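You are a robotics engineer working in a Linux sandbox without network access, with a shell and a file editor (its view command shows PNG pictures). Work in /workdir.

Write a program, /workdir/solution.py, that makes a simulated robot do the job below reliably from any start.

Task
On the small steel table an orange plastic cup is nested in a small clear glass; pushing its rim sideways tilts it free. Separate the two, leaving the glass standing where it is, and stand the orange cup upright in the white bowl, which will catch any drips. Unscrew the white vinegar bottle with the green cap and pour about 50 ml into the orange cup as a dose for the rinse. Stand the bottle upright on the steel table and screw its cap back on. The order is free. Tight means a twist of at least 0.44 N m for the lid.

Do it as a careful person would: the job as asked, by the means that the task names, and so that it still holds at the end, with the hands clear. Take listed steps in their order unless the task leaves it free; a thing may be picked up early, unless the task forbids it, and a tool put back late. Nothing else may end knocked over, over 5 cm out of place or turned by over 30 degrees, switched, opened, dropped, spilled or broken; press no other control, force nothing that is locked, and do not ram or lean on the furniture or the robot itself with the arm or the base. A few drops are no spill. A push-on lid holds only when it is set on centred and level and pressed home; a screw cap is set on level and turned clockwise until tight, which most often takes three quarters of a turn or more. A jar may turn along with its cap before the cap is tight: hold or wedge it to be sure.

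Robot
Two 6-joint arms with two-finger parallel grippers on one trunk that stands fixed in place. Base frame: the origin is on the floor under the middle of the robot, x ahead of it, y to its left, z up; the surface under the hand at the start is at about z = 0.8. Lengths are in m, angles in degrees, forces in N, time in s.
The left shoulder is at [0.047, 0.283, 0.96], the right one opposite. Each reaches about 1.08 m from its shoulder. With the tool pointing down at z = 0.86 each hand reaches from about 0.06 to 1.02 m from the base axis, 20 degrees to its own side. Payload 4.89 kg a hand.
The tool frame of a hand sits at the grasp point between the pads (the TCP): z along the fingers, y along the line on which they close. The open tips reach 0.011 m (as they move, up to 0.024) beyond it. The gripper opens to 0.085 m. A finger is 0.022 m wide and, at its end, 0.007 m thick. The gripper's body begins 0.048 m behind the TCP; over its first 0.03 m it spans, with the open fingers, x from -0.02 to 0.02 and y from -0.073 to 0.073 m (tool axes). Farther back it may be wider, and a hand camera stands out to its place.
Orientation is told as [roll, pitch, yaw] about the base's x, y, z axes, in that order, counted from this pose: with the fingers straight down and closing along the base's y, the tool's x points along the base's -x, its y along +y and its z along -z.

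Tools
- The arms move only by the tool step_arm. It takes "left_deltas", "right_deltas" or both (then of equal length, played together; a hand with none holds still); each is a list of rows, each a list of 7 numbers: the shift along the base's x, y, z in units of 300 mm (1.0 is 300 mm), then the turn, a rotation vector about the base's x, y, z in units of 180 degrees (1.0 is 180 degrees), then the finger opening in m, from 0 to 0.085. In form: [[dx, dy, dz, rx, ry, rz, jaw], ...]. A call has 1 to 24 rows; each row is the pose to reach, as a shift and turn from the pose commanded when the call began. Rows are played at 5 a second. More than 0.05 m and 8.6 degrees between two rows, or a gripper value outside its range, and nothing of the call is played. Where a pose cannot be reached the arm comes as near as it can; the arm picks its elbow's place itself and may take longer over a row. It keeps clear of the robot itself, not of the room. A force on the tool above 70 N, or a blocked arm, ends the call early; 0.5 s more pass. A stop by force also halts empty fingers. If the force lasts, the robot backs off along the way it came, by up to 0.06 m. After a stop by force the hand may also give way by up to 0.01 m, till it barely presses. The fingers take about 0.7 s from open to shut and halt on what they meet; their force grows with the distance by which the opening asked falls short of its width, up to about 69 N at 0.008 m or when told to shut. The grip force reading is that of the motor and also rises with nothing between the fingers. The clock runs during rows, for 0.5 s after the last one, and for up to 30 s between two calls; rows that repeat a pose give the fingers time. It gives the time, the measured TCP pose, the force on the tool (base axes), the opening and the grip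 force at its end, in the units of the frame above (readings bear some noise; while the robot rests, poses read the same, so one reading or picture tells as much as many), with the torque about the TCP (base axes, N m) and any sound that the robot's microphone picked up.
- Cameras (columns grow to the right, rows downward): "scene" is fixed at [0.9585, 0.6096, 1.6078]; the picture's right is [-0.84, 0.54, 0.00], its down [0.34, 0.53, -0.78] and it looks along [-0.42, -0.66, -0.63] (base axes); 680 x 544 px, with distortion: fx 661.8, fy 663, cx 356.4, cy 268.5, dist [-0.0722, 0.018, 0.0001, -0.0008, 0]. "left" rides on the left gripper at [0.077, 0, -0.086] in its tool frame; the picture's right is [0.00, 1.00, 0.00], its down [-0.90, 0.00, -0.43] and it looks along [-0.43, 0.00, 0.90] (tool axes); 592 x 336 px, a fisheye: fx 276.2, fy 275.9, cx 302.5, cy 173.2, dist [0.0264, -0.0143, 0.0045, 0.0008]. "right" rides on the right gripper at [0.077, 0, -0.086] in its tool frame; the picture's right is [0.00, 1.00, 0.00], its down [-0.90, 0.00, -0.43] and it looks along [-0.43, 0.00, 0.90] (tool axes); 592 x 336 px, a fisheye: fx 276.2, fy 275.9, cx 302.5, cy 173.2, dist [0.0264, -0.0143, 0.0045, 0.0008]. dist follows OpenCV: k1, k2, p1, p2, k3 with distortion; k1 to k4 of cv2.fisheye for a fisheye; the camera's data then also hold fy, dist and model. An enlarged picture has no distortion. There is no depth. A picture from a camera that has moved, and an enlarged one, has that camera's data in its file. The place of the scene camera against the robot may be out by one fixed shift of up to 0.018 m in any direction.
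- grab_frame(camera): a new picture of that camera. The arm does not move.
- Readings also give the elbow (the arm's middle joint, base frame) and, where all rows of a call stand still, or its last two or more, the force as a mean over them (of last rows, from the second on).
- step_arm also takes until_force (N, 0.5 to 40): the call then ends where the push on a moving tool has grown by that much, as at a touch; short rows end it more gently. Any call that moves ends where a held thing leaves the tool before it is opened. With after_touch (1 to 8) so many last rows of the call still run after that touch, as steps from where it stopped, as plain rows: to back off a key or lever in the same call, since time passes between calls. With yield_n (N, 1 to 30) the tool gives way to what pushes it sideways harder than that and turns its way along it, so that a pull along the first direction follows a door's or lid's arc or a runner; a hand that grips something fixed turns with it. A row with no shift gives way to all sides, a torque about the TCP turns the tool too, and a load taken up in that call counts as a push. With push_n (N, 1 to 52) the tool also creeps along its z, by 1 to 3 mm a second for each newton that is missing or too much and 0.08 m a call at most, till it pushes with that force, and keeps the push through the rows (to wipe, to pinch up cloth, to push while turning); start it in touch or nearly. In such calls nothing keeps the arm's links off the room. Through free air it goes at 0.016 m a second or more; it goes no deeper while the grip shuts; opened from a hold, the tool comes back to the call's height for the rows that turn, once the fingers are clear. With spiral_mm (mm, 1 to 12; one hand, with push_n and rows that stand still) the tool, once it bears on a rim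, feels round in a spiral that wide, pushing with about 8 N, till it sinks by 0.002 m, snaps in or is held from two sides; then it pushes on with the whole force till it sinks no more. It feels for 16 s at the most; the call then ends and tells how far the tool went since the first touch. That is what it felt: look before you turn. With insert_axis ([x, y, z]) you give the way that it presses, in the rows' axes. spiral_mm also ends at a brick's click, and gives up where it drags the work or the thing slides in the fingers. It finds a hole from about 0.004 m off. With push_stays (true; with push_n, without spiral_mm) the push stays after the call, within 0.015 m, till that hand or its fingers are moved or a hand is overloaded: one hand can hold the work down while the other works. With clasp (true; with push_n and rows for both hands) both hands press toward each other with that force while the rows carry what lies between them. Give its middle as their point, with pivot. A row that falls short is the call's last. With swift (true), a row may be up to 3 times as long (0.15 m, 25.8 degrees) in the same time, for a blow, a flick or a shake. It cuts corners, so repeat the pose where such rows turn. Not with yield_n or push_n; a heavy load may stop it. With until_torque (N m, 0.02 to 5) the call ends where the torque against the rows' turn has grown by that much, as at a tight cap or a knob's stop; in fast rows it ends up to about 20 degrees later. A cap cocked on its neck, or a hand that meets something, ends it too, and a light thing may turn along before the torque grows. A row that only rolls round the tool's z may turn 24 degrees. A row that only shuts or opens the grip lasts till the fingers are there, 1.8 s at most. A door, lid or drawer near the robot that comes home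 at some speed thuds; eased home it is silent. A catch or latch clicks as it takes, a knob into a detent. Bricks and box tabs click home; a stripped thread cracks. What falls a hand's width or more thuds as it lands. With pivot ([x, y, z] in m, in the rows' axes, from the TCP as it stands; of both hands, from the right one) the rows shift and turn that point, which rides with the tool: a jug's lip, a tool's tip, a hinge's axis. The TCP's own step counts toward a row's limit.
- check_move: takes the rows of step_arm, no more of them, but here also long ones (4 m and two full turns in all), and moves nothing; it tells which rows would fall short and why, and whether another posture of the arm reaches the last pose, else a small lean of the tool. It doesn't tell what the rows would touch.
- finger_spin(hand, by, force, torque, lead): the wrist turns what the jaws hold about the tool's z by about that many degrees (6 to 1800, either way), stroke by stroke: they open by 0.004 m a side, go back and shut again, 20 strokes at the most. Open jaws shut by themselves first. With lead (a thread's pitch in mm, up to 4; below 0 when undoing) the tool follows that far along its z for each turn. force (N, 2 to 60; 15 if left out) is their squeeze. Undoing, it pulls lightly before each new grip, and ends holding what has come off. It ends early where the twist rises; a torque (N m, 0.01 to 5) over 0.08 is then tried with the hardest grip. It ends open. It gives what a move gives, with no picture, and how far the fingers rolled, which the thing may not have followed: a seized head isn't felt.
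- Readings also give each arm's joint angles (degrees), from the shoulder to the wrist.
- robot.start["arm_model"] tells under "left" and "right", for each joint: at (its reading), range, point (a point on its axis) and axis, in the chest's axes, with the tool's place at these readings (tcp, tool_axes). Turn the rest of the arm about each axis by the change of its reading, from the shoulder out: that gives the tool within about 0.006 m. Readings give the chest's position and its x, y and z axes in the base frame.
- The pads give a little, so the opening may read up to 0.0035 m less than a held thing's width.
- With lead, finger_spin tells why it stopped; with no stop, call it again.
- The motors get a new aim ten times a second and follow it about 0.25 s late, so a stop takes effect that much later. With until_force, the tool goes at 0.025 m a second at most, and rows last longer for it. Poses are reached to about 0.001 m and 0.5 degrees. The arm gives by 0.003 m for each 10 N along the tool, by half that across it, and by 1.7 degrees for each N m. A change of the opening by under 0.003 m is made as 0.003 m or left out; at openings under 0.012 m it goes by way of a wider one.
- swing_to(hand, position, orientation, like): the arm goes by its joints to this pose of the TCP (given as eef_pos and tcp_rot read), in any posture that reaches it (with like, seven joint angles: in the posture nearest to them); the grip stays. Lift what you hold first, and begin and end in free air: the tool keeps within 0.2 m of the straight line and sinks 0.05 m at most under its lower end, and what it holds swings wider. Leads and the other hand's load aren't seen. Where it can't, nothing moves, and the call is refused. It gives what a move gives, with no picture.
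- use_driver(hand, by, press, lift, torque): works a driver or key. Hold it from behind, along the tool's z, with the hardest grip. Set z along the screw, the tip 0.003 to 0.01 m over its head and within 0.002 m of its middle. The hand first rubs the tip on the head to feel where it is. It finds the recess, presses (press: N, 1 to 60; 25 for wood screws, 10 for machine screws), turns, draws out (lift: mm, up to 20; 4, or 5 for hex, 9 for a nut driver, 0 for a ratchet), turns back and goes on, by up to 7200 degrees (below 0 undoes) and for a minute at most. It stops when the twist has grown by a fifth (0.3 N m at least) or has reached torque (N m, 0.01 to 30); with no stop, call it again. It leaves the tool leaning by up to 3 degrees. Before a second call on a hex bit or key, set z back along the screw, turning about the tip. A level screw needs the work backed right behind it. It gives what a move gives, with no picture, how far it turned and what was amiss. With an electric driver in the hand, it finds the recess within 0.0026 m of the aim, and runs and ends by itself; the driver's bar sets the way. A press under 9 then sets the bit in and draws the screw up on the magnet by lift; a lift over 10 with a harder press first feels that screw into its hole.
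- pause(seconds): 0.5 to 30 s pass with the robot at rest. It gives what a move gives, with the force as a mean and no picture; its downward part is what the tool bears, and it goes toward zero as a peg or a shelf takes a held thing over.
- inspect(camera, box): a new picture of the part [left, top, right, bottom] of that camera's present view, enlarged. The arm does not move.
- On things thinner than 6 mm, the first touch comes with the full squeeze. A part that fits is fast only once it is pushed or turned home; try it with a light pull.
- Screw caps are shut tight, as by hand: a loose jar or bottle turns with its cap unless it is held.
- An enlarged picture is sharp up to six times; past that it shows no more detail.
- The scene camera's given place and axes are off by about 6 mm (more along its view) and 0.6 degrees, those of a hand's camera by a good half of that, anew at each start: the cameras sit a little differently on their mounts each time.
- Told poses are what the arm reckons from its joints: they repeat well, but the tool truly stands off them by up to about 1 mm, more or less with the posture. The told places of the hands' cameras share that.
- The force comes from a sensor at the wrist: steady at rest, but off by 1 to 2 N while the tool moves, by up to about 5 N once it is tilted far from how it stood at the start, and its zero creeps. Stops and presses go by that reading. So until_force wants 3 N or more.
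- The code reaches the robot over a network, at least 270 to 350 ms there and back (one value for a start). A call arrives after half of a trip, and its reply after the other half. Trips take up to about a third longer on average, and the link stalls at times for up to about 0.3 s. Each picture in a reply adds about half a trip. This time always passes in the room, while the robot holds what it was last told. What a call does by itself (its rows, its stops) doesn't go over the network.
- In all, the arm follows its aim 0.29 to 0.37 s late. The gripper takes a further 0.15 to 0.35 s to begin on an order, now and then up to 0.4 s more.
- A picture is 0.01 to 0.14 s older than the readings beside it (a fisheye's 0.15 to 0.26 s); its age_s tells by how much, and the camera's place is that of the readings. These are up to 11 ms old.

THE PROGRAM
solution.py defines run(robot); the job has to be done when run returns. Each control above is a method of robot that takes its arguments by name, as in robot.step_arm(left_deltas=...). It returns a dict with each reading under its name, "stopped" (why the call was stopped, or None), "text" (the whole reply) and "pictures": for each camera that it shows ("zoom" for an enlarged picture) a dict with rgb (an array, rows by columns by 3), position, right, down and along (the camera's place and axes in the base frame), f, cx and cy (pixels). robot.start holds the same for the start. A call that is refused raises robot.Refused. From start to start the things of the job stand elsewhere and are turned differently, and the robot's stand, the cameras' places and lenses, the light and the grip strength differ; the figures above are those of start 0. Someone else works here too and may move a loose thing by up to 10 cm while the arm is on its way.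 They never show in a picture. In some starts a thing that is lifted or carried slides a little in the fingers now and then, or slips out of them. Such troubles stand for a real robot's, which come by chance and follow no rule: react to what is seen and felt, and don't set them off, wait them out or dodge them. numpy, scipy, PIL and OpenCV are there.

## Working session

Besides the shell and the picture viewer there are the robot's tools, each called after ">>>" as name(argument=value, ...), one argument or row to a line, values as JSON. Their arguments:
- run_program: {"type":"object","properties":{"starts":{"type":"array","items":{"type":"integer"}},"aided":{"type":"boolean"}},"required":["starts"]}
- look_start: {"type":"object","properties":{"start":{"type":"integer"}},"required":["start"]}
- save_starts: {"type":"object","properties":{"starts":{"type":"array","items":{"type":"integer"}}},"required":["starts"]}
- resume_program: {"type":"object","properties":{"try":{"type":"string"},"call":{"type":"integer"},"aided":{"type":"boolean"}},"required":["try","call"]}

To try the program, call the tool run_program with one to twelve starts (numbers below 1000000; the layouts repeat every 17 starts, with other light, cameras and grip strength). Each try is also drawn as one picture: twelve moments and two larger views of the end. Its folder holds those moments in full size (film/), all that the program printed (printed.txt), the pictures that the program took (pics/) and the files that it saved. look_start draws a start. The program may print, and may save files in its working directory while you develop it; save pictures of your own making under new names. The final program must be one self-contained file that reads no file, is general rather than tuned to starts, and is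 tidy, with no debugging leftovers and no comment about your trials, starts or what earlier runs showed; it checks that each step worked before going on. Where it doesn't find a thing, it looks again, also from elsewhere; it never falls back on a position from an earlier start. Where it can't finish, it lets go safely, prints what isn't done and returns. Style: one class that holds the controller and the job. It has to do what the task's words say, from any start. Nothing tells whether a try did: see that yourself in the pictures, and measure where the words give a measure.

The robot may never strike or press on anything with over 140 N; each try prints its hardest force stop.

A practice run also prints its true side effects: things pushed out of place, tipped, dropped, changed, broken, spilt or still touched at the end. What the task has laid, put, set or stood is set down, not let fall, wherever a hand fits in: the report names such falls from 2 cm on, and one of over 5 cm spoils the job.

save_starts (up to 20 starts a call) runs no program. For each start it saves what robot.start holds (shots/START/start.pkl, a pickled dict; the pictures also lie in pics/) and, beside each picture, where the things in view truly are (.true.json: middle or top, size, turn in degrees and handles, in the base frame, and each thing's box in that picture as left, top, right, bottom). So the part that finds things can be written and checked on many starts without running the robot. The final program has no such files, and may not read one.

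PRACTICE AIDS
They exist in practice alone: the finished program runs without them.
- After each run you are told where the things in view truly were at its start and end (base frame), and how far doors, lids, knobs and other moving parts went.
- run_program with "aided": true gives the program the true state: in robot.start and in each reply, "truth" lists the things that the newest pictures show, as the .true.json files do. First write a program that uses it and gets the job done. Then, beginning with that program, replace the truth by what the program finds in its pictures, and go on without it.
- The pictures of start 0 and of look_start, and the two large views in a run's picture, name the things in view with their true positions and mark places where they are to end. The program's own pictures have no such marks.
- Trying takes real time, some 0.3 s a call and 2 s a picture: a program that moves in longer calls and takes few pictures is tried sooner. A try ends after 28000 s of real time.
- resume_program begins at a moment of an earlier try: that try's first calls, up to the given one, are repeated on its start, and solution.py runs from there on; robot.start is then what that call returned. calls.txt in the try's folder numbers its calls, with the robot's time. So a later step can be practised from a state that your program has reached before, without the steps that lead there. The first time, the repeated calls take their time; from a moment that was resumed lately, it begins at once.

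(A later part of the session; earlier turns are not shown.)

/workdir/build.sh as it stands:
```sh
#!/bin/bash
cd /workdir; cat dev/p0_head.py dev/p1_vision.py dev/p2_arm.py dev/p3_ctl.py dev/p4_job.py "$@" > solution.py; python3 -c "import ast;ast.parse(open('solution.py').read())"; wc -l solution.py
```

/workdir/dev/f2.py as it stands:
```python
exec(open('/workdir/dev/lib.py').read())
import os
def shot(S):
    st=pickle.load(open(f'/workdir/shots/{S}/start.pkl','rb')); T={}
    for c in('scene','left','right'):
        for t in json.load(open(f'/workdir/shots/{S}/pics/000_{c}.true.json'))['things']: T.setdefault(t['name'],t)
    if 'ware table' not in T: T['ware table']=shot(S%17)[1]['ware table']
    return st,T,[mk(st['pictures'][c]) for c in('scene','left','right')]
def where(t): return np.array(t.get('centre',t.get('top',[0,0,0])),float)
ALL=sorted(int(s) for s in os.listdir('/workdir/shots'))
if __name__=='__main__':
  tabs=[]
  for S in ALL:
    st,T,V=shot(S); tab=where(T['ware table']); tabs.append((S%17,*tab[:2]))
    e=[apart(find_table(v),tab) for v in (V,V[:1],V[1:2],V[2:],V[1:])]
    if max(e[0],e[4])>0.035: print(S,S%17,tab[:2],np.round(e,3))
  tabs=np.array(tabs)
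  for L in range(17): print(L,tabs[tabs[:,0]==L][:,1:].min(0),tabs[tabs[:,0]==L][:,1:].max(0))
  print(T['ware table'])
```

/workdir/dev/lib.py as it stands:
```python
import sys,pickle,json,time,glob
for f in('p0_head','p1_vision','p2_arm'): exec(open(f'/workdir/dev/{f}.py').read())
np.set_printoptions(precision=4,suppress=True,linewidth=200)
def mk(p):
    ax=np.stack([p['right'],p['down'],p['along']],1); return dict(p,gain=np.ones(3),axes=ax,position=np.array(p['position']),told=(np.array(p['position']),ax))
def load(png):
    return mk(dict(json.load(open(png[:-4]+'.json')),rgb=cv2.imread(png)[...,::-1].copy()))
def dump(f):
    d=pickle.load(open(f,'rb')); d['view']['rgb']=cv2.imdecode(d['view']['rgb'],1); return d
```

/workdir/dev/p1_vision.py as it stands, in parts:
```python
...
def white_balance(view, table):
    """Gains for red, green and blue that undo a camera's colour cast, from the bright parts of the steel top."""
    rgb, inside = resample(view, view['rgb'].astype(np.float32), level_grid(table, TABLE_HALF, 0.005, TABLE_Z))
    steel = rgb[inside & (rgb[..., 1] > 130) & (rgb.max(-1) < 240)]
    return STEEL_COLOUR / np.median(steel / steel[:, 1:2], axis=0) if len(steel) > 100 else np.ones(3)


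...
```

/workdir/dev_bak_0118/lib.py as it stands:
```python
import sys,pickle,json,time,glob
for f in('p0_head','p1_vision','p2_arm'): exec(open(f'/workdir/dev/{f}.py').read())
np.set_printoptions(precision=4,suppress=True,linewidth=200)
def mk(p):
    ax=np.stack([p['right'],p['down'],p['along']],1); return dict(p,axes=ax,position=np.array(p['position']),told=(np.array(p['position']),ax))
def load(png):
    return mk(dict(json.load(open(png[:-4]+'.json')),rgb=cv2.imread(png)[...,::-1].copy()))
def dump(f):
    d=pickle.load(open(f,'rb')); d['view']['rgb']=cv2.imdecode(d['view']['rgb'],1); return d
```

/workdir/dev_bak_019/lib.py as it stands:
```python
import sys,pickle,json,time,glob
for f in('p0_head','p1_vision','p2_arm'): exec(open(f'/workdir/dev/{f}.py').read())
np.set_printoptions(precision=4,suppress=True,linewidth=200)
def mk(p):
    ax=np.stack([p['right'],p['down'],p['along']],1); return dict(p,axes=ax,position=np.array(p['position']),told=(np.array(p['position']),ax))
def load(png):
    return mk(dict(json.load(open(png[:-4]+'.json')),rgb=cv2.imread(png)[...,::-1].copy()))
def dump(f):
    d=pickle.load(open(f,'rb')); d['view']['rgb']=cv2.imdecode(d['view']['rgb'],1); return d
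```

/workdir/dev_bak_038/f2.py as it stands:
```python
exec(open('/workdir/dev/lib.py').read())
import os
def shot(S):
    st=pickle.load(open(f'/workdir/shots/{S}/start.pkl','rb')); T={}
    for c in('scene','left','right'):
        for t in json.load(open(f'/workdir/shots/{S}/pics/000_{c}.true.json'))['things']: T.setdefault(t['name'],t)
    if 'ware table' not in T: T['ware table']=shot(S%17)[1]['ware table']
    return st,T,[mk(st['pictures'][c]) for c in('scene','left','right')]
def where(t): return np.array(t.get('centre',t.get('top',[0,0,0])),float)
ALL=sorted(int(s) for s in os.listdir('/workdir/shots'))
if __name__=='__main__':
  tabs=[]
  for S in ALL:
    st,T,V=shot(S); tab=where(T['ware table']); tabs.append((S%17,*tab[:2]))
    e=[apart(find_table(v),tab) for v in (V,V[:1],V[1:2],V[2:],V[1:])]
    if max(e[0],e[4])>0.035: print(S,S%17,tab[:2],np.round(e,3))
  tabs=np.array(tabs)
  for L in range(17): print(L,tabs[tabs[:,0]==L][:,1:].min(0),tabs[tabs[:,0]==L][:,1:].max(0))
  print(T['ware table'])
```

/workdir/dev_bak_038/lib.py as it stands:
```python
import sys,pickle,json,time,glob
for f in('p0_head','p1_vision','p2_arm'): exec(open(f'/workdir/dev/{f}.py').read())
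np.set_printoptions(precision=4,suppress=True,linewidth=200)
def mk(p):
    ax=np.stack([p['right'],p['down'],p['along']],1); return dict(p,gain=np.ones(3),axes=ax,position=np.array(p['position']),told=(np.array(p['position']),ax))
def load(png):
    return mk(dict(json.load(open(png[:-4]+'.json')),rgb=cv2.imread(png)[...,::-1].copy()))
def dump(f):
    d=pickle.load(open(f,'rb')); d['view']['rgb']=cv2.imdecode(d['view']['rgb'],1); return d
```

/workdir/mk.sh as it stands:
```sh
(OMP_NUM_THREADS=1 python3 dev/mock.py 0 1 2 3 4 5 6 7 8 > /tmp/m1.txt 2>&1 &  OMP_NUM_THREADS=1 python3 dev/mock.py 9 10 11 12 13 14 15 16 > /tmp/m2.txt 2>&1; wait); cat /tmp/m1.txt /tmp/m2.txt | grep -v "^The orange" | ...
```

```bash
cd /workdir; grep -h "slid cup" runs/*/printed.txt | cut -c1-120 | head; ./build.sh; awk 'length>120' solution.py | wc -l; python3 -m pyflakes solution.py 2>&1 | head; python3 - <<'E'
import ast,re,collections
src=open('solution.py').read(); t=ast.parse(src)
names=[n.name for n in ast.walk(t) if isinstance(n,ast.FunctionDef)]+[x.id for n in t.body if isinstance(n,ast.Assign) for tt in n.targets for x in ast.walk(tt) if isinstance(x,ast.Name)]
print([n for n in names if len(re.findall(r'\b'+n+r'\b',src))<2])
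attrs=collections.Counter(re.findall(r'self\.(\w+)',src)); print([a for a,c in attrs.items() if c<2 and a not in names])
print([n.name for n in t.body if isinstance(n,ast.ClassDef)])
E
grep -n -i "trial\|start [0-9]\|run [0-9]\|debug\|open(" solution.py; bash mk.sh | cut -c1-40 | tr '\n' ';'
```

```text
[35 68 r161]  !! slid cup [ 0.3 -1.8 -2.2] tilt 2
[48 76 r184]  !! slid cup [-0.2  2.2 -1.2] tilt 3
[43 72 r179]  !! slid cup [-0.5 -2.  -1.7] tilt 2
[34 61 r171]  !! slid cup [ 0.1 -2.6 -2.8] tilt 4
[35 68 r196]  !! slid cup [ 0.6 -1.5 -1.5] tilt 3
[35 67 r212]  !! slid cup [ 1.4  1.4 -1.9] tilt 4
1941 solution.py
0
python3.13: No module named pyflakes
['__init__']
['RUN_ON', 'TIGHT']
['VinegarDose']
0 ok | cup:l lean 0 w-1 az 10 dip 5 (1.2;1 ok | cup:l lean 0 w1 az -110 dip 5 (0.;2 ok | cup:l lean 0 w-1 az -50 dip 5 (0.;3 ok | cup:r lean 0 w-1 az -10 dip 5 (0.;4 ok | cup:l lean 0 none w1 az -140 dip ;5 ok | cup:r lean 0 w-1 az -50 dip 5 (0.;6 ok | cup:l lean 0 w1 az -140 dip 5 (0.;7 ok | cup:r lean 0 w-1 az -30 dip 5 (1.;8 ok | cup:l lean 0 w1 az -140 dip 5 (0.;9 ok | cup:l lean 0 w-1 az -10 dip 5 (1.;10 ok | cup:l lean 0 w1 az -130 dip 5 (0;11 ok | cup:r lean 0 w1 az -140 dip 5 (1;12 ok | cup:l lean 0 w1 az -130 dip 5 (1;13 ok | cup:r lean 0 w1 az -140 dip 5 (1;14 ok | cup:l lean 0 w1 az -130 dip 5 (1;15 ok | cup:l lean 0 w1 az -130 dip 5 (1;16 ok | cup:l lean 0 w1 az -140 dip 5 (0;
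```

```bash
cd /workdir; cp solution.py solution_041.py; md5sum solution.py; python3 - <<'E'
import random
random.seed(41)
res=list(range(17)); random.shuffle(res)
L=[random.randrange(100,58000)*17+r for r in res+res[:7]]
print(L[:12]); print(L[12:])
E
```

```text
b7b941ff261acdb29058f60a0ced2fd0  solution.py
[491233, 174450, 168637, 807381, 356977, 188314, 288599, 731067, 771781, 693319, 652107, 67992]
[135190, 875502, 656526, 38481, 483662, 967505, 315703, 938720, 820369, 242210, 82710, 810805]
```

>>> run_program(
  starts=[491233,174450,168637,807381,356977,188314,288599,731067,771781,693319,652107,67992],
)

```text
start 491233: the program ran to its end; ended at 410 s after 234 calls; force stops 0; side effects: none; picture: runs/041_start491233/film.png
truly, at the start (base frame, m): dosing cup middle [0.74, 0.211, 0.843], turned 90.0 degrees; breakfast bowl middle [0.582, 0.14, 0.827], turned 32.0 degrees; cleaning vinegar bottle middle [0.316, 0.163, 0.904], turned 33.0 degrees; ware table top [0.6, 0.08, 0.8], turned 90.0 degrees; lid middle [0.316, 0.163, 1.0], turned 33.0 degrees; stud press lever middle [0.599, -0.33, 1.089], turned to -0.0 degrees (shut 0.0, open 19.0)
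truly, at the end (base frame, m): dosing cup middle [0.583, 0.139, 0.839], turned 75.0 degrees; breakfast bowl middle [0.582, 0.14, 0.827], turned 32.0 degrees; cleaning vinegar bottle middle [0.314, 0.162, 0.904], turned 25.0 degrees; ware table top [0.6, 0.08, 0.8], turned 90.0 degrees; stud press lever middle [0.599, -0.33, 1.089], turned to -0.0 degrees (shut 0.0, open 19.0); lid middle [0.314, 0.162, 1.001], turned 59.0 degrees; press ram middle [0.64, -0.33, 0.991], slid to -0.0 (shut 0.0, open 0.042); apron strap middle [0.498, -0.325, 0.862], its own corners [[0.536, -0.459, 0.861], [0.544, -0.199, 0.861], [0.473, -0.193, 0.861], [0.464, -0.451, 0.862]], 100% lying open
truly, parts that move: stud press lever turns from 0 (shut) to 19 (open) degrees: -0 at the start, -0 to -0 on the way, -0 at the end; press ram slides from 0 (shut) to 42 (open) mm: -0 at the start, -0 to -0 on the way, -0 at the end
The orange cup holds about 53 ml.

start 174450: the program ran to its end; ended at 383 s after 207 calls; force stops 0; side effects: none; picture: runs/041_start174450/film.png
truly, at the start (base frame, m): dosing cup middle [0.79, -0.065, 0.843], turned 90.0 degrees; breakfast bowl middle [0.459, -0.031, 0.827], turned 70.0 degrees; cleaning vinegar bottle middle [0.557, 0.101, 0.904], turned -83.0 degrees; ware table top [0.65, 0.03, 0.8], turned 90.0 degrees; lid middle [0.557, 0.101, 1.0], turned -83.0 degrees; stud press lever middle [0.649, -0.38, 1.089], turned to -0.0 degrees (shut 0.0, open 19.0); press ram middle [0.69, -0.38, 0.991], slid to -0.0 (shut 0.0, open 0.042); apron strap middle [0.548, -0.375, 0.862], its own corners [[0.586, -0.509, 0.861], [0.594, -0.249, 0.861], [0.523, -0.243, 0.861], [0.514, -0.501, 0.862]], 100% lying open
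truly, at the end (base frame, m): dosing cup middle [0.458, -0.03, 0.839], turned 105.0 degrees; breakfast bowl middle [0.459, -0.031, 0.827], turned 70.0 degrees; cleaning vinegar bottle middle [0.556, 0.103, 0.904], turned -93.0 degrees; ware table top [0.65, 0.03, 0.8], turned 90.0 degrees; stud press lever middle [0.649, -0.38, 1.089], turned to -0.0 degrees (shut 0.0, open 19.0); lid middle [0.556, 0.103, 1.001], turned -30.0 degrees; press ram middle [0.69, -0.38, 0.991], slid to -0.0 (shut 0.0, open 0.042)
truly, parts that move: stud press lever turns from 0 (shut) to 19 (open) degrees: -0 at the start, -0 to -0 on the way, -0 at the end; press ram slides from 0 (shut) to 42 (open) mm: -0 at the start, -0 to -0 on the way, -0 at the end
The orange cup holds about 49 ml.

start 168637: the program ran to its end; ended at 382 s after 210 calls; force stops 0; side effects: none; picture: runs/041_start168637/film.png
truly, at the start (base frame, m): dosing cup middle [0.74, 0.104, 0.843], turned 90.0 degrees; breakfast bowl middle [0.601, 0.055, 0.827], turned 54.0 degrees; cleaning vinegar bottle middle [0.448, 0.207, 0.904], turned 111.0 degrees; ware table top [0.6, 0.03, 0.8], turned 90.0 degrees; lid middle [0.448, 0.207, 1.0], turned 111.0 degrees; stud press lever middle [0.599, -0.38, 1.089], turned to -0.0 degrees (shut 0.0, open 19.0)
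truly, at the end (base frame, m): dosing cup middle [0.6, 0.054, 0.839], turned 90.0 degrees; breakfast bowl middle [0.601, 0.055, 0.827], turned 54.0 degrees; cleaning vinegar bottle middle [0.449, 0.208, 0.904], turned 109.0 degrees; ware table top [0.6, 0.03, 0.8], turned 90.0 degrees; lid middle [0.449, 0.208, 1.001], turned 171.0 degrees; stud press lever middle [0.599, -0.38, 1.089], turned to -0.0 degrees (shut 0.0, open 19.0); press ram middle [0.64, -0.38, 0.991], slid to -0.0 (shut 0.0, open 0.042); apron strap middle [0.498, -0.375, 0.862], its own corners [[0.536, -0.509, 0.861], [0.544, -0.249, 0.861], [0.473, -0.243, 0.861], [0.464, -0.501, 0.862]], 100% lying open
truly, parts that move: stud press lever turns from 0 (shut) to 19 (open) degrees: -0 at the start, -0 to -0 on the way, -0 at the end; press ram slides from 0 (shut) to 42 (open) mm: -0 at the start, -0 to -0 on the way, -0 at the end
The orange cup holds about 50 ml.

start 807381: the program ran to its end; ended at 426 s after 226 calls; force stops 0; side effects: none; picture: runs/041_start807381/film.png
truly, at the start (base frame, m): dosing cup middle [0.74, 0.16, 0.843], turned 90.0 degrees; breakfast bowl middle [0.426, 0.132, 0.827], turned -150.0 degrees; cleaning vinegar bottle middle [0.593, 0.033, 0.904], turned 105.0 degrees; ware table top [0.6, 0.03, 0.8], turned 90.0 degrees; lid middle [0.593, 0.033, 1.0], turned 105.0 degrees; stud press lever middle [0.599, -0.38, 1.089], turned to -0.0 degrees (shut 0.0, open 19.0); press ram middle [0.64, -0.38, 0.991], slid to -0.0 (shut 0.0, open 0.042); apron strap middle [0.498, -0.375, 0.862], its own corners [[0.536, -0.509, 0.861], [0.544, -0.249, 0.861], [0.473, -0.243, 0.861], [0.464, -0.501, 0.862]], 100% lying open
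truly, at the end (base frame, m): dosing cup middle [0.426, 0.133, 0.839], turned 75.0 degrees; breakfast bowl middle [0.426, 0.132, 0.827], turned -150.0 degrees; cleaning vinegar bottle middle [0.593, 0.035, 0.904], turned 107.0 degrees; ware table top [0.6, 0.03, 0.8], turned 90.0 degrees; stud press lever middle [0.599, -0.38, 1.089], turned to -0.0 degrees (shut 0.0, open 19.0); lid middle [0.593, 0.035, 1.0], turned 104.0 degrees; press ram middle [0.64, -0.38, 0.991], slid to -0.0 (shut 0.0, open 0.042); apron strap middle [0.498, -0.375, 0.862], its own corners [[0.536, -0.509, 0.861], [0.544, -0.249, 0.861], [0.473, -0.243, 0.861], [0.464, -0.501, 0.862]], 100% lying open
truly, parts that move: stud press lever turns from 0 (shut) to 19 (open) degrees: -0 at the start, -0 to -0 on the way, -0 at the end; press ram slides from 0 (shut) to 42 (open) mm: -0 at the start, -0 to -0 on the way, -0 at the end
The orange cup holds about 50 ml.

start 356977: the program ran to its end; ended at 372 s after 197 calls; force stops 0; side effects: none; picture: runs/041_start356977/film.png
truly, at the start (base frame, m): dosing cup middle [0.78, -0.03, 0.843], turned 90.0 degrees; breakfast bowl middle [0.414, 0.079, 0.827], turned -58.0 degrees; cleaning vinegar bottle middle [0.583, 0.119, 0.904], turned -120.0 degrees; ware table top [0.6, -0.02, 0.8], turned 90.0 degrees; lid middle [0.583, 0.119, 1.0], turned -120.0 degrees; stud press lever middle [0.599, -0.43, 1.089], turned to -0.0 degrees (shut 0.0, open 19.0); press ram middle [0.64, -0.43, 0.991], slid to -0.0 (shut 0.0, open 0.042); lid middle [0.89, -0.32, 1.11], turned -100.0 degrees; small glass middle [0.78, -0.03, 0.825], turned 90.0 degrees; apron strap middle [0.498, -0.425, 0.862], its own corners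 [[0.536, -0.559, 0.861], [0.544, -0.299, 0.861], [0.473, -0.293, 0.861], [0.464, -0.551, 0.862]], 100% lying open; softener bottle middle [0.89, -0.32, 0.989], turned -100.0 degrees
truly, at the end (base frame, m): dosing cup middle [0.412, 0.079, 0.839], turned 120.0 degrees; breakfast bowl middle [0.414, 0.079, 0.827], turned -58.0 degrees; cleaning vinegar bottle middle [0.58, 0.119, 0.904], turned -125.0 degrees; ware table top [0.6, -0.02, 0.8], turned 90.0 degrees; stud press lever middle [0.599, -0.43, 1.089], turned to -0.0 degrees (shut 0.0, open 19.0); lid middle [0.58, 0.119, 1.001], turned -90.0 degrees; press ram middle [0.64, -0.43, 0.991], slid to -0.0 (shut 0.0, open 0.042); apron strap middle [0.498, -0.425, 0.862], its own corners [[0.536, -0.559, 0.861], [0.544, -0.299, 0.861], [0.473, -0.293, 0.861], [0.464, -0.551, 0.862]], 100% lying open
truly, parts that move: stud press lever turns from 0 (shut) to 19 (open) degrees: -0 at the start, -0 to -0 on the way, -0 at the end; press ram slides from 0 (shut) to 42 (open) mm: -0 at the start, -0 to -0 on the way, -0 at the end
The orange cup holds about 51 ml.

start 188314: the program ran to its end; ended at 384 s after 206 calls; force stops 0; side effects: none; picture: runs/041_start188314/film.png
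truly, at the start (base frame, m): dosing cup middle [0.79, -0.105, 0.843], turned 90.0 degrees; breakfast bowl middle [0.727, 0.081, 0.827], turned 95.0 degrees; cleaning vinegar bottle middle [0.373, -0.097, 0.904], turned 19.0 degrees; ware table top [0.65, -0.02, 0.8], turned 90.0 degrees; stud press lever middle [0.649, -0.43, 1.089], turned to -0.0 degrees (shut 0.0, open 19.0); press ram middle [0.69, -0.43, 0.991], slid to -0.0 (shut 0.0, open 0.042); lid middle [0.373, -0.097, 1.0], turned 19.0 degrees; apron strap middle [0.548, -0.425, 0.862], its own corners [[0.586, -0.559, 0.861], [0.594, -0.299, 0.861], [0.523, -0.293, 0.861], [0.514, -0.551, 0.862]], 100% lying open; lid middle [0.94, -0.32, 1.11], turned -100.0 degrees; softener bottle middle [0.94, -0.32, 0.989], turned -100.0 degrees; small glass middle [0.79, -0.105, 0.825], turned 90.0 degrees
truly, at the end (base frame, m): dosing cup middle [0.726, 0.082, 0.839], turned 105.0 degrees; breakfast bowl middle [0.727, 0.081, 0.827], turned 95.0 degrees; cleaning vinegar bottle middle [0.376, -0.096, 0.904], turned 24.0 degrees; ware table top [0.65, -0.02, 0.8], turned 90.0 degrees; lid middle [0.376, -0.096, 1.001], turned 53.0 degrees; stud press lever middle [0.649, -0.43, 1.089], turned to -0.0 degrees (shut 0.0, open 19.0)
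truly, parts that move: stud press lever turns from 0 (shut) to 19 (open) degrees: -0 at the start, -0 to -0 on the way, -0 at the end; press ram slides from 0 (shut) to 42 (open) mm: -0 at the start, -0 to -0 on the way, -0 at the end
The orange cup holds about 51 ml.

start 288599: the program ran to its end; ended at 388 s after 221 calls; force stops 0; side effects: none; picture: runs/041_start288599/film.png
truly, at the start (base frame, m): dosing cup middle [0.74, -0.045, 0.843], turned 90.0 degrees; breakfast bowl middle [0.669, 0.105, 0.827], turned 104.0 degrees; cleaning vinegar bottle middle [0.496, -0.111, 0.904], turned -32.0 degrees; ware table top [0.6, 0.03, 0.8], turned 90.0 degrees; stud press lever middle [0.599, -0.38, 1.089], turned to -0.0 degrees (shut 0.0, open 19.0); press ram middle [0.64, -0.38, 0.991], slid to -0.0 (shut 0.0, open 0.042); lid middle [0.496, -0.111, 1.0], turned -32.0 degrees; apron strap middle [0.498, -0.375, 0.862], its own corners [[0.536, -0.509, 0.861], [0.544, -0.249, 0.861], [0.473, -0.243, 0.861], [0.464, -0.501, 0.862]], 100% lying open; lid middle [0.89, -0.27, 1.11], turned -100.0 degrees; press stud middle [0.73, -0.485, 0.863], turned 90.0 degrees; softener bottle middle [0.89, -0.27, 0.989], turned -100.0 degrees; press stud middle [0.73, -0.51, 0.863], turned 90.0 degrees; coat button middle [0.7, -0.57, 0.862], turned 90.0 degrees; lost property tray middle [0.56, -0.64, 0.875], turned -90.0 degrees
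truly, at the end (base frame, m): dosing cup middle [0.669, 0.104, 0.839], turned 105.0 degrees; breakfast bowl middle [0.669, 0.105, 0.827], turned 104.0 degrees; cleaning vinegar bottle middle [0.495, -0.109, 0.904], turned -44.0 degrees; ware table top [0.6, 0.03, 0.8], turned 90.0 degrees; stud press lever middle [0.599, -0.38, 1.089], turned to -0.0 degrees (shut 0.0, open 19.0); lid middle [0.495, -0.109, 1.001], turned -101.0 degrees; press ram middle [0.64, -0.38, 0.991], slid to -0.0 (shut 0.0, open 0.042); apron strap middle [0.498, -0.375, 0.862], its own corners [[0.536, -0.509, 0.861], [0.544, -0.249, 0.861], [0.473, -0.243, 0.861], [0.464, -0.501, 0.862]], 100% lying open
truly, parts that move: stud press lever turns from 0 (shut) to 19 (open) degrees: -0 at the start, -0 to -0 on the way, -0 at the end; press ram slides from 0 (shut) to 42 (open) mm: -0 at the start, -0 to -0 on the way, -0 at the end
The orange cup holds about 51 ml.

start 731067: the program ran to its end; ended at 401 s after 221 calls; force stops 0; side effects: none; picture: runs/041_start731067/film.png
truly, at the start (base frame, m): dosing cup middle [0.676, 0.02, 0.843], turned 90.0 degrees; breakfast bowl middle [0.458, -0.025, 0.827], turned 26.0 degrees; cleaning vinegar bottle middle [0.373, 0.116, 0.904], turned -76.0 degrees; ware table top [0.65, 0.03, 0.8], turned 90.0 degrees; stud press lever middle [0.649, -0.38, 1.089], turned to -0.0 degrees (shut 0.0, open 19.0); press ram middle [0.69, -0.38, 0.991], slid to -0.0 (shut 0.0, open 0.042); lid middle [0.373, 0.116, 1.0], turned -76.0 degrees; apron strap middle [0.548, -0.375, 0.862], its own corners [[0.586, -0.509, 0.861], [0.594, -0.249, 0.861], [0.523, -0.243, 0.861], [0.514, -0.501, 0.862]], 100% lying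 open; lid middle [0.94, -0.27, 1.11], turned -100.0 degrees; softener bottle middle [0.94, -0.27, 0.989], turned -100.0 degrees; breakfast cup middle [0.796, -0.046, 0.838], turned 90.0 degrees; small glass middle [0.676, 0.02, 0.825], turned 90.0 degrees; press stud middle [0.78, -0.485, 0.863], turned 90.0 degrees; press stud middle [0.78, -0.51, 0.863], turned 90.0 degrees
truly, at the end (base frame, m): dosing cup middle [0.458, -0.023, 0.839], turned 76.0 degrees; breakfast bowl middle [0.458, -0.025, 0.827], turned 26.0 degrees; cleaning vinegar bottle middle [0.372, 0.116, 0.904], turned -76.0 degrees; ware table top [0.65, 0.03, 0.8], turned 90.0 degrees; stud press lever middle [0.649, -0.38, 1.089], turned to -0.0 degrees (shut 0.0, open 19.0); lid middle [0.372, 0.116, 1.001], turned -135.0 degrees; press ram middle [0.69, -0.38, 0.991], slid to -0.0 (shut 0.0, open 0.042)
truly, parts that move: stud press lever turns from 0 (shut) to 19 (open) degrees: -0 at the start, -0 to -0 on the way, -0 at the end; press ram slides from 0 (shut) to 42 (open) mm: -0 at the start, -0 to -0 on the way, -0 at the end
The orange cup holds about 50 ml.

start 771781: the program ran to its end; ended at 419 s after 224 calls; force stops 0; side effects: none; picture: runs/041_start771781/film.png
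truly, at the start (base frame, m): dosing cup middle [0.79, 0.19, 0.843], turned 90.0 degrees; breakfast bowl middle [0.586, -0.022, 0.827], turned -124.0 degrees; cleaning vinegar bottle middle [0.485, 0.24, 0.904], turned -146.0 degrees; ware table top [0.65, 0.08, 0.8], turned 90.0 degrees; lid middle [0.485, 0.24, 1.0], turned -146.0 degrees; stud press lever middle [0.649, -0.33, 1.089], turned to -0.0 degrees (shut 0.0, open 19.0)
truly, at the end (base frame, m): dosing cup middle [0.584, -0.021, 0.839], turned 75.0 degrees; breakfast bowl middle [0.586, -0.022, 0.827], turned -124.0 degrees; cleaning vinegar bottle middle [0.48, 0.242, 0.904], turned -146.0 degrees; ware table top [0.65, 0.08, 0.8], turned 90.0 degrees; lid middle [0.48, 0.242, 1.001], turned -80.0 degrees; stud press lever middle [0.649, -0.33, 1.089], turned to -0.0 degrees (shut 0.0, open 19.0); press ram middle [0.69, -0.33, 0.991], slid to -0.0 (shut 0.0, open 0.042); apron strap middle [0.548, -0.325, 0.862], its own corners [[0.586, -0.459, 0.861], [0.594, -0.199, 0.861], [0.523, -0.193, 0.861], [0.514, -0.451, 0.862]], 100% lying open
truly, parts that move: stud press lever turns from 0 (shut) to 19 (open) degrees: -0 at the start, -0 to -0 on the way, -0 at the end; press ram slides from 0 (shut) to 42 (open) mm: -0 at the start, -0 to -0 on the way, -0 at the end
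The orange cup holds about 52 ml.

start 693319: the program ran to its end; ended at 372 s after 215 calls; force stops 0; side effects: none; picture: runs/041_start693319/film.png
truly, at the start (base frame, m): dosing cup middle [0.754, -0.03, 0.843], turned 90.0 degrees; breakfast bowl middle [0.579, -0.105, 0.827], turned -84.0 degrees; cleaning vinegar bottle middle [0.435, -0.047, 0.904], turned 77.0 degrees; ware table top [0.65, -0.02, 0.8], turned 90.0 degrees; stud press lever middle [0.649, -0.43, 1.089], turned to -0.0 degrees (shut 0.0, open 19.0); press ram middle [0.69, -0.43, 0.991], slid to -0.0 (shut 0.0, open 0.042); apron strap middle [0.548, -0.425, 0.862], its own corners [[0.586, -0.559, 0.861], [0.594, -0.299, 0.861], [0.523, -0.293, 0.861], [0.514, -0.551, 0.862]], 100% lying open; lid middle [0.435, -0.047, 1.0], turned 77.0 degrees; lid middle [0.94, -0.32, 1.11], turned -100.0 degrees
truly, at the end (base frame, m): dosing cup middle [0.578, -0.103, 0.839], turned 76.0 degrees; breakfast bowl middle [0.579, -0.105, 0.827], turned -84.0 degrees; cleaning vinegar bottle middle [0.432, -0.047, 0.904], turned 78.0 degrees; ware table top [0.65, -0.02, 0.8], turned 90.0 degrees; lid middle [0.432, -0.047, 1.001], turned 168.0 degrees; stud press lever middle [0.649, -0.43, 1.089], turned to -0.0 degrees (shut 0.0, open 19.0)
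truly, parts that move: stud press lever turns from 0 (shut) to 19 (open) degrees: -0 at the start, -0 to -0 on the way, -0 at the end; press ram slides from 0 (shut) to 42 (open) mm: -0 at the start, -0 to -0 on the way, -0 at the end
The orange cup holds about 50 ml.

start 652107: the program ran to its end; ended at 424 s after 241 calls; force stops 0; side effects: none; picture: runs/041_start652107/film.png
truly, at the start (base frame, m): dosing cup middle [0.656, 0.07, 0.843], turned 90.0 degrees; breakfast bowl middle [0.453, -0.075, 0.827], turned 96.0 degrees; cleaning vinegar bottle middle [0.281, 0.167, 0.904], turned -79.0 degrees; ware table top [0.6, 0.08, 0.8], turned 90.0 degrees; lid middle [0.281, 0.167, 1.0], turned -79.0 degrees; stud press lever middle [0.599, -0.33, 1.089], turned to -0.0 degrees (shut 0.0, open 19.0); press ram middle [0.64, -0.33, 0.991], slid to -0.0 (shut 0.0, open 0.042); apron strap middle [0.498, -0.325, 0.862], its own corners [[0.536, -0.459, 0.861], [0.544, -0.199, 0.861], [0.473, -0.193, 0.861], [0.464, -0.451, 0.862]], 100% lying open
truly, at the end (base frame, m): dosing cup middle [0.452, -0.075, 0.839], turned 75.0 degrees; breakfast bowl middle [0.453, -0.075, 0.827], turned 95.0 degrees; cleaning vinegar bottle middle [0.395, 0.13, 0.904], turned -79.0 degrees; ware table top [0.6, 0.08, 0.8], turned 90.0 degrees; stud press lever middle [0.599, -0.33, 1.089], turned to -0.0 degrees (shut 0.0, open 19.0); lid middle [0.395, 0.13, 1.001], turned 13.0 degrees; press ram middle [0.64, -0.33, 0.991], slid to -0.0 (shut 0.0, open 0.042); apron strap middle [0.498, -0.325, 0.862], its own corners [[0.536, -0.459, 0.861], [0.544, -0.199, 0.861], [0.473, -0.193, 0.861], [0.464, -0.451, 0.862]], 100% lying open
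truly, parts that move: stud press lever turns from 0 (shut) to 19 (open) degrees: -0 at the start, -0 to -0 on the way, -0 at the end; press ram slides from 0 (shut) to 42 (open) mm: -0 at the start, -0 to -0 on the way, -0 at the end
The orange cup holds about 52 ml.

start 67992: the program ran to its end; ended at 385 s after 218 calls; force stops 0; side effects: none; picture: runs/041_start67992/film.png
truly, at the start (base frame, m): dosing cup middle [0.761, -0.03, 0.843], turned 90.0 degrees; breakfast bowl middle [0.422, 0.065, 0.827], turned -104.0 degrees; cleaning vinegar bottle middle [0.533, -0.152, 0.904], turned -77.0 degrees; ware table top [0.65, -0.02, 0.8], turned 90.0 degrees; stud press lever middle [0.649, -0.43, 1.089], turned to -0.0 degrees (shut 0.0, open 19.0); lid middle [0.533, -0.152, 1.0], turned -77.0 degrees; press ram middle [0.69, -0.43, 0.991], slid to -0.0 (shut 0.0, open 0.042); apron strap middle [0.548, -0.425, 0.862], its own corners [[0.586, -0.559, 0.861], [0.594, -0.299, 0.861], [0.523, -0.293, 0.861], [0.514, -0.551, 0.862]], 100% lying open; lid middle [0.94, -0.32, 1.11], turned -100.0 degrees; press stud middle [0.78, -0.535, 0.863], turned 90.0 degrees; softener bottle middle [0.94, -0.32, 0.989], turned -100.0 degrees; press stud middle [0.78, -0.56, 0.863], turned 90.0 degrees
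truly, at the end (base frame, m): dosing cup middle [0.422, 0.066, 0.839], turned 105.0 degrees; breakfast bowl middle [0.422, 0.065, 0.827], turned -104.0 degrees; cleaning vinegar bottle middle [0.535, -0.149, 0.904], turned -85.0 degrees; ware table top [0.65, -0.02, 0.8], turned 90.0 degrees; lid middle [0.535, -0.149, 1.001], turned -174.0 degrees; stud press lever middle [0.649, -0.43, 1.089], turned to -0.0 degrees (shut 0.0, open 19.0)
truly, parts that move: stud press lever turns from 0 (shut) to 19 (open) degrees: -0 at the start, -0 to -0 on the way, -0 at the end; press ram slides from 0 (shut) to 42 (open) mm: -0 at the start, -0 to -0 on the way, -0 at the end
The orange cup holds about 54 ml.
```

```bash
cd /workdir; cat endview.py; python3 endview.py 041; wc -l runs/041_*/printed.txt
```

```text
import sys,glob,cv2,numpy as np,os
tiles=[]
for d in sorted(glob.glob(f'/workdir/runs/{sys.argv[1]}_start*')):
    # last enlarged picture that is mostly the orange cup
    best=None
    for f in sorted(glob.glob(d+'/pics/*_zoom.png'))[::-1]:
        im=cv2.imread(f); h=cv2.cvtColor(im,cv2.COLOR_BGR2HSV)
        if (((h[...,0]<14)|(h[...,0]>175))&(h[...,1]>140)).mean()>0.12: best=im; break
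    a=cv2.resize(best,(240,240)); cv2.putText(a,d.split('start')[-1],(4,18),0,0.6,(0,255,255),2)
    e=cv2.imread(sorted(glob.glob(d+'/film/*'))[-1])
    tiles.append(np.hstack([a,cv2.resize(e,(300,240))]))
while len(tiles)%3: tiles.append(np.zeros_like(tiles[0]))
cv2.imwrite('/workdir/m.png',np.vstack([np.hstack(tiles[i:i+3]) for i in range(0,len(tiles),3)]))
  1 runs/041_start168637/printed.txt
  1 runs/041_start174450/printed.txt
  1 runs/041_start188314/printed.txt
  1 runs/041_start288599/printed.txt
  1 runs/041_start356977/printed.txt
  1 runs/041_start491233/printed.txt
  1 runs/041_start652107/printed.txt
  1 runs/041_start67992/printed.txt
  1 runs/041_start693319/printed.txt
  1 runs/041_start731067/printed.txt
  1 runs/041_start771781/printed.txt
  1 runs/041_start807381/printed.txt
 12 total
```

View /workdir/m.png

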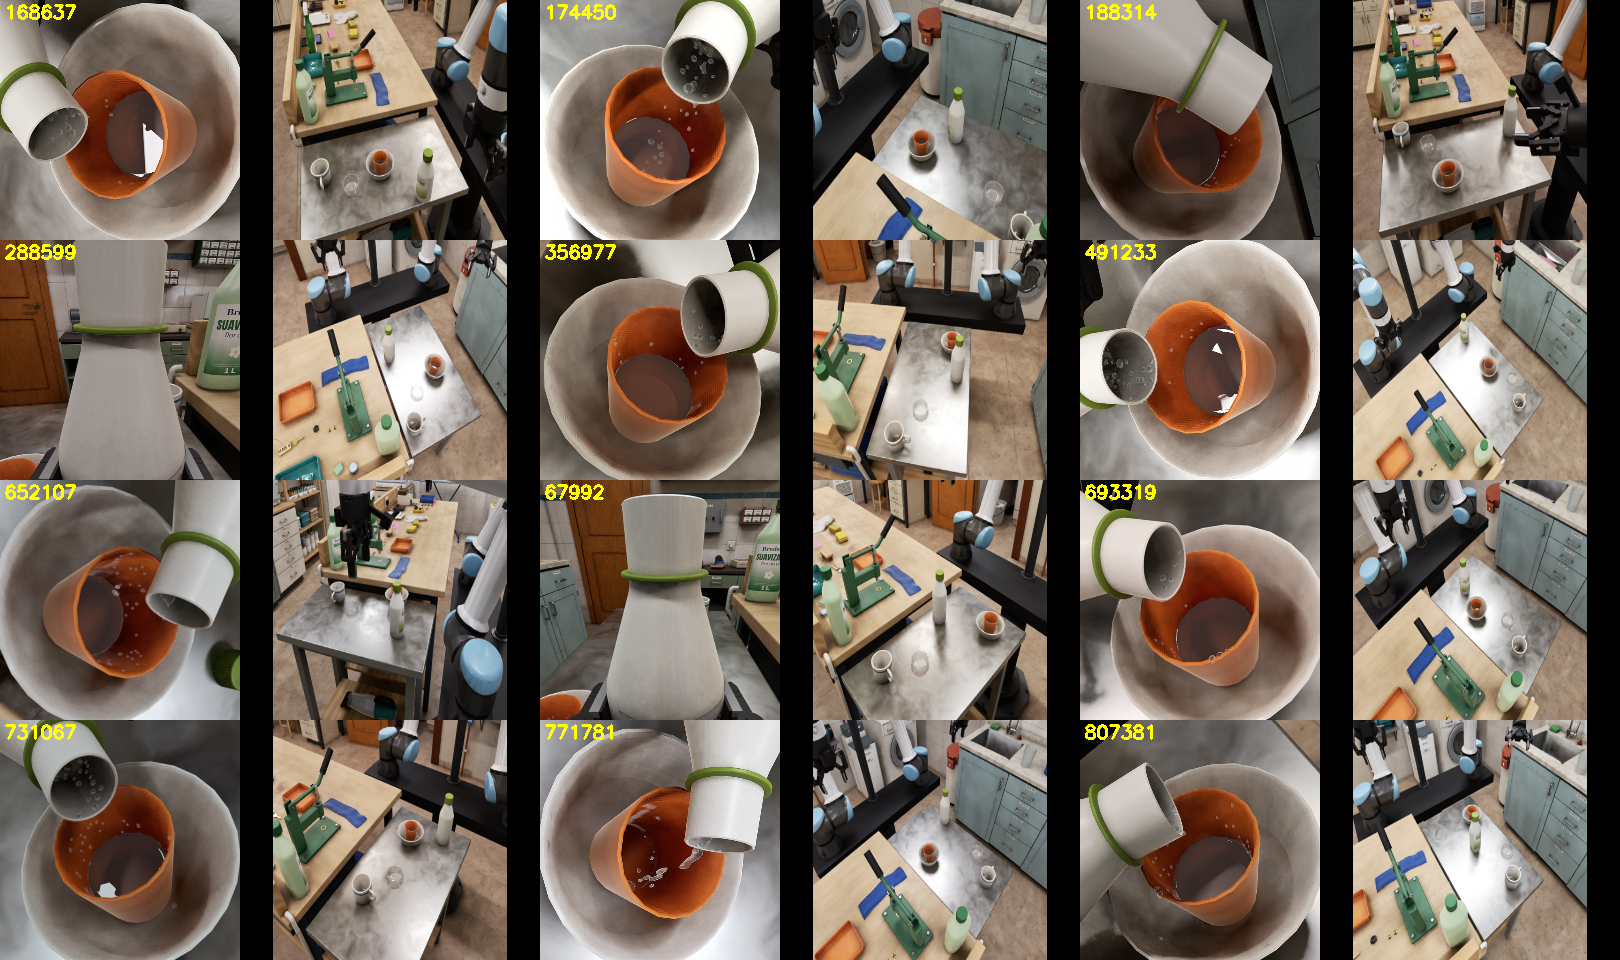

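```bash
cd /workdir; cat > lastcup.py <<'E'
import sys,glob,json,cv2,numpy as np
# last pictures of the longest series taken from one camera place (the gauge series)
rows=[]
for d in sorted(glob.glob(f'/workdir/runs/{sys.argv[1]}_start*')):
    if len(sys.argv)>2 and d.split('start')[-1] not in sys.argv[2:]: continue
    G={}
    for f in sorted(glob.glob(d+'/pics/*_zoom.png')):
        G.setdefault(tuple(np.round(json.load(open(f[:-4]+'.json'))['position'],2)),[]).append(f)
    F=max(G.values(),key=len)
    pick=F[-1:] if len(sys.argv)==2 else [F[0],F[-12],F[-6],F[-2],F[-1]]
    t=[cv2.resize(cv2.imread(f),(300,300)) for f in pick]
    for a,f in zip(t,pick): cv2.putText(a,d.split('start')[-1]+' '+f[-12:-9],(4,18),0,0.6,(0,255,255),2)
    rows+=t
n=4 if len(sys.argv)==2 else 5
while len(rows)%n: rows.append(np.zeros_like(rows[0]))
cv2.imwrite('/workdir/m1.png',np.vstack([np.hstack(rows[i:i+n]) for i in range(0,len(rows),n)]))
E
python3 lastcup.py 041 288599 67992 771781
```

```text
(no output)
```

View /workdir/m1.png

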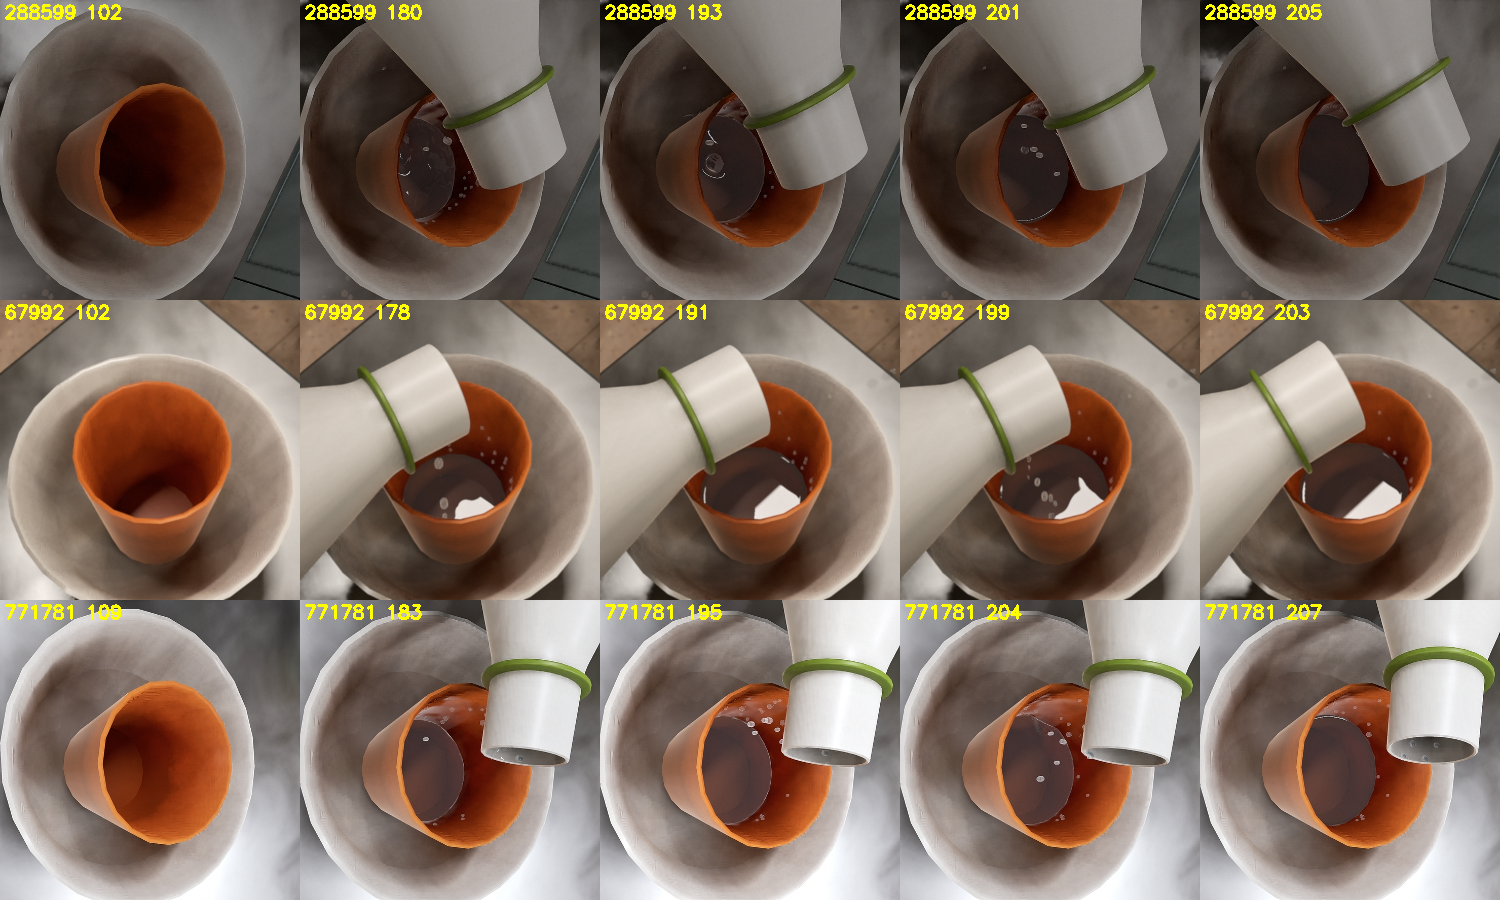

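```bash
cd /workdir; cat > dev/g3.py <<'E'
__name__='x'
exec(open('/workdir/dev/f2.py').read())
done={int(d.split('start')[-1]) for d in glob.glob('/workdir/runs/*_start*')}
R=[]
for S in ALL:
    if S in done: continue
    st,T,V=shot(S); t=where(T['ware table'])
    g=[white_balance(v,t) for v in V]
    R.append((S,S%17,*[x for a in g for x in (a[0],a[2])],*[v['rgb'].mean() for v in V],*[cv2.Laplacian(cv2.GaussianBlur(v['rgb'],(0,0),1),cv2.CV_32F).std() for v in V]))
R=np.array(R)
for k,n in enumerate('sR sB lR lB rR rB sM lM rM sS lS rS'.split()):
    o=np.argsort(R[:,2+k]); print(n,[(int(R[i,0]),round(R[i,2+k],2)) for i in (*o[:2],*o[-2:])])
E
python3 dev/g3.py | sed 's/np.float64//g'
```

```text
sR [(1065, (0.93)), (1044, (0.95)), (1120, (1.07)), (1026, (1.08))]
sB [(1037, (0.94)), (1131, (0.94)), (1004, (1.05)), (1129, (1.05))]
lR [(1066, (0.94)), (1082, (0.94)), (1131, (1.07)), (1094, (1.13))]
lB [(1094, (0.92)), (1045, (0.92)), (1034, (1.07)), (1066, (1.09))]
rR [(1113, (0.93)), (1061, (0.94)), (1091, (1.09)), (1134, (1.09))]
rB [(1053, (0.92)), (1045, (0.92)), (1123, (1.07)), (1010, (1.07))]
sM [(1027, (95.62)), (1103, (95.84)), (1080, (148.01)), (1008, (166.75))]
lM [(1111, (101.92)), (1021, (103.18)), (1066, (164.05)), (15, (166.44))]
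rM [(1110, (96.86)), (1084, (101.86)), (1007, (158.69)), (1017, (160.02))]
sS [(1027, (4.4)), (1117, (4.62)), (1003, (8.31)), (1057, (8.52))]
lS [(1019, (3.92)), (1028, (4.1)), (1002, (8.14)), (1101, (8.26))]
rS [(13, (3.72)), (1022, (3.74)), (1016, (7.44)), (1129, (7.77))]
```

```bash
cd /workdir; ./build.sh dev/p9_log.py; cat rep.sh
```

```text
2035 solution.py
#!/bin/bash
# rep.sh NNN : short report of a run
for d in /workdir/runs/$1_start*; do echo "== $(basename $d) $(tail -1 $d/printed.txt | cut -c1-150)"; grep -E '!!|CRASH|^[a-z ]+: ' $d/printed.txt | uniq | cut -c1-${2:-170} | head -${3:-10}; done
```

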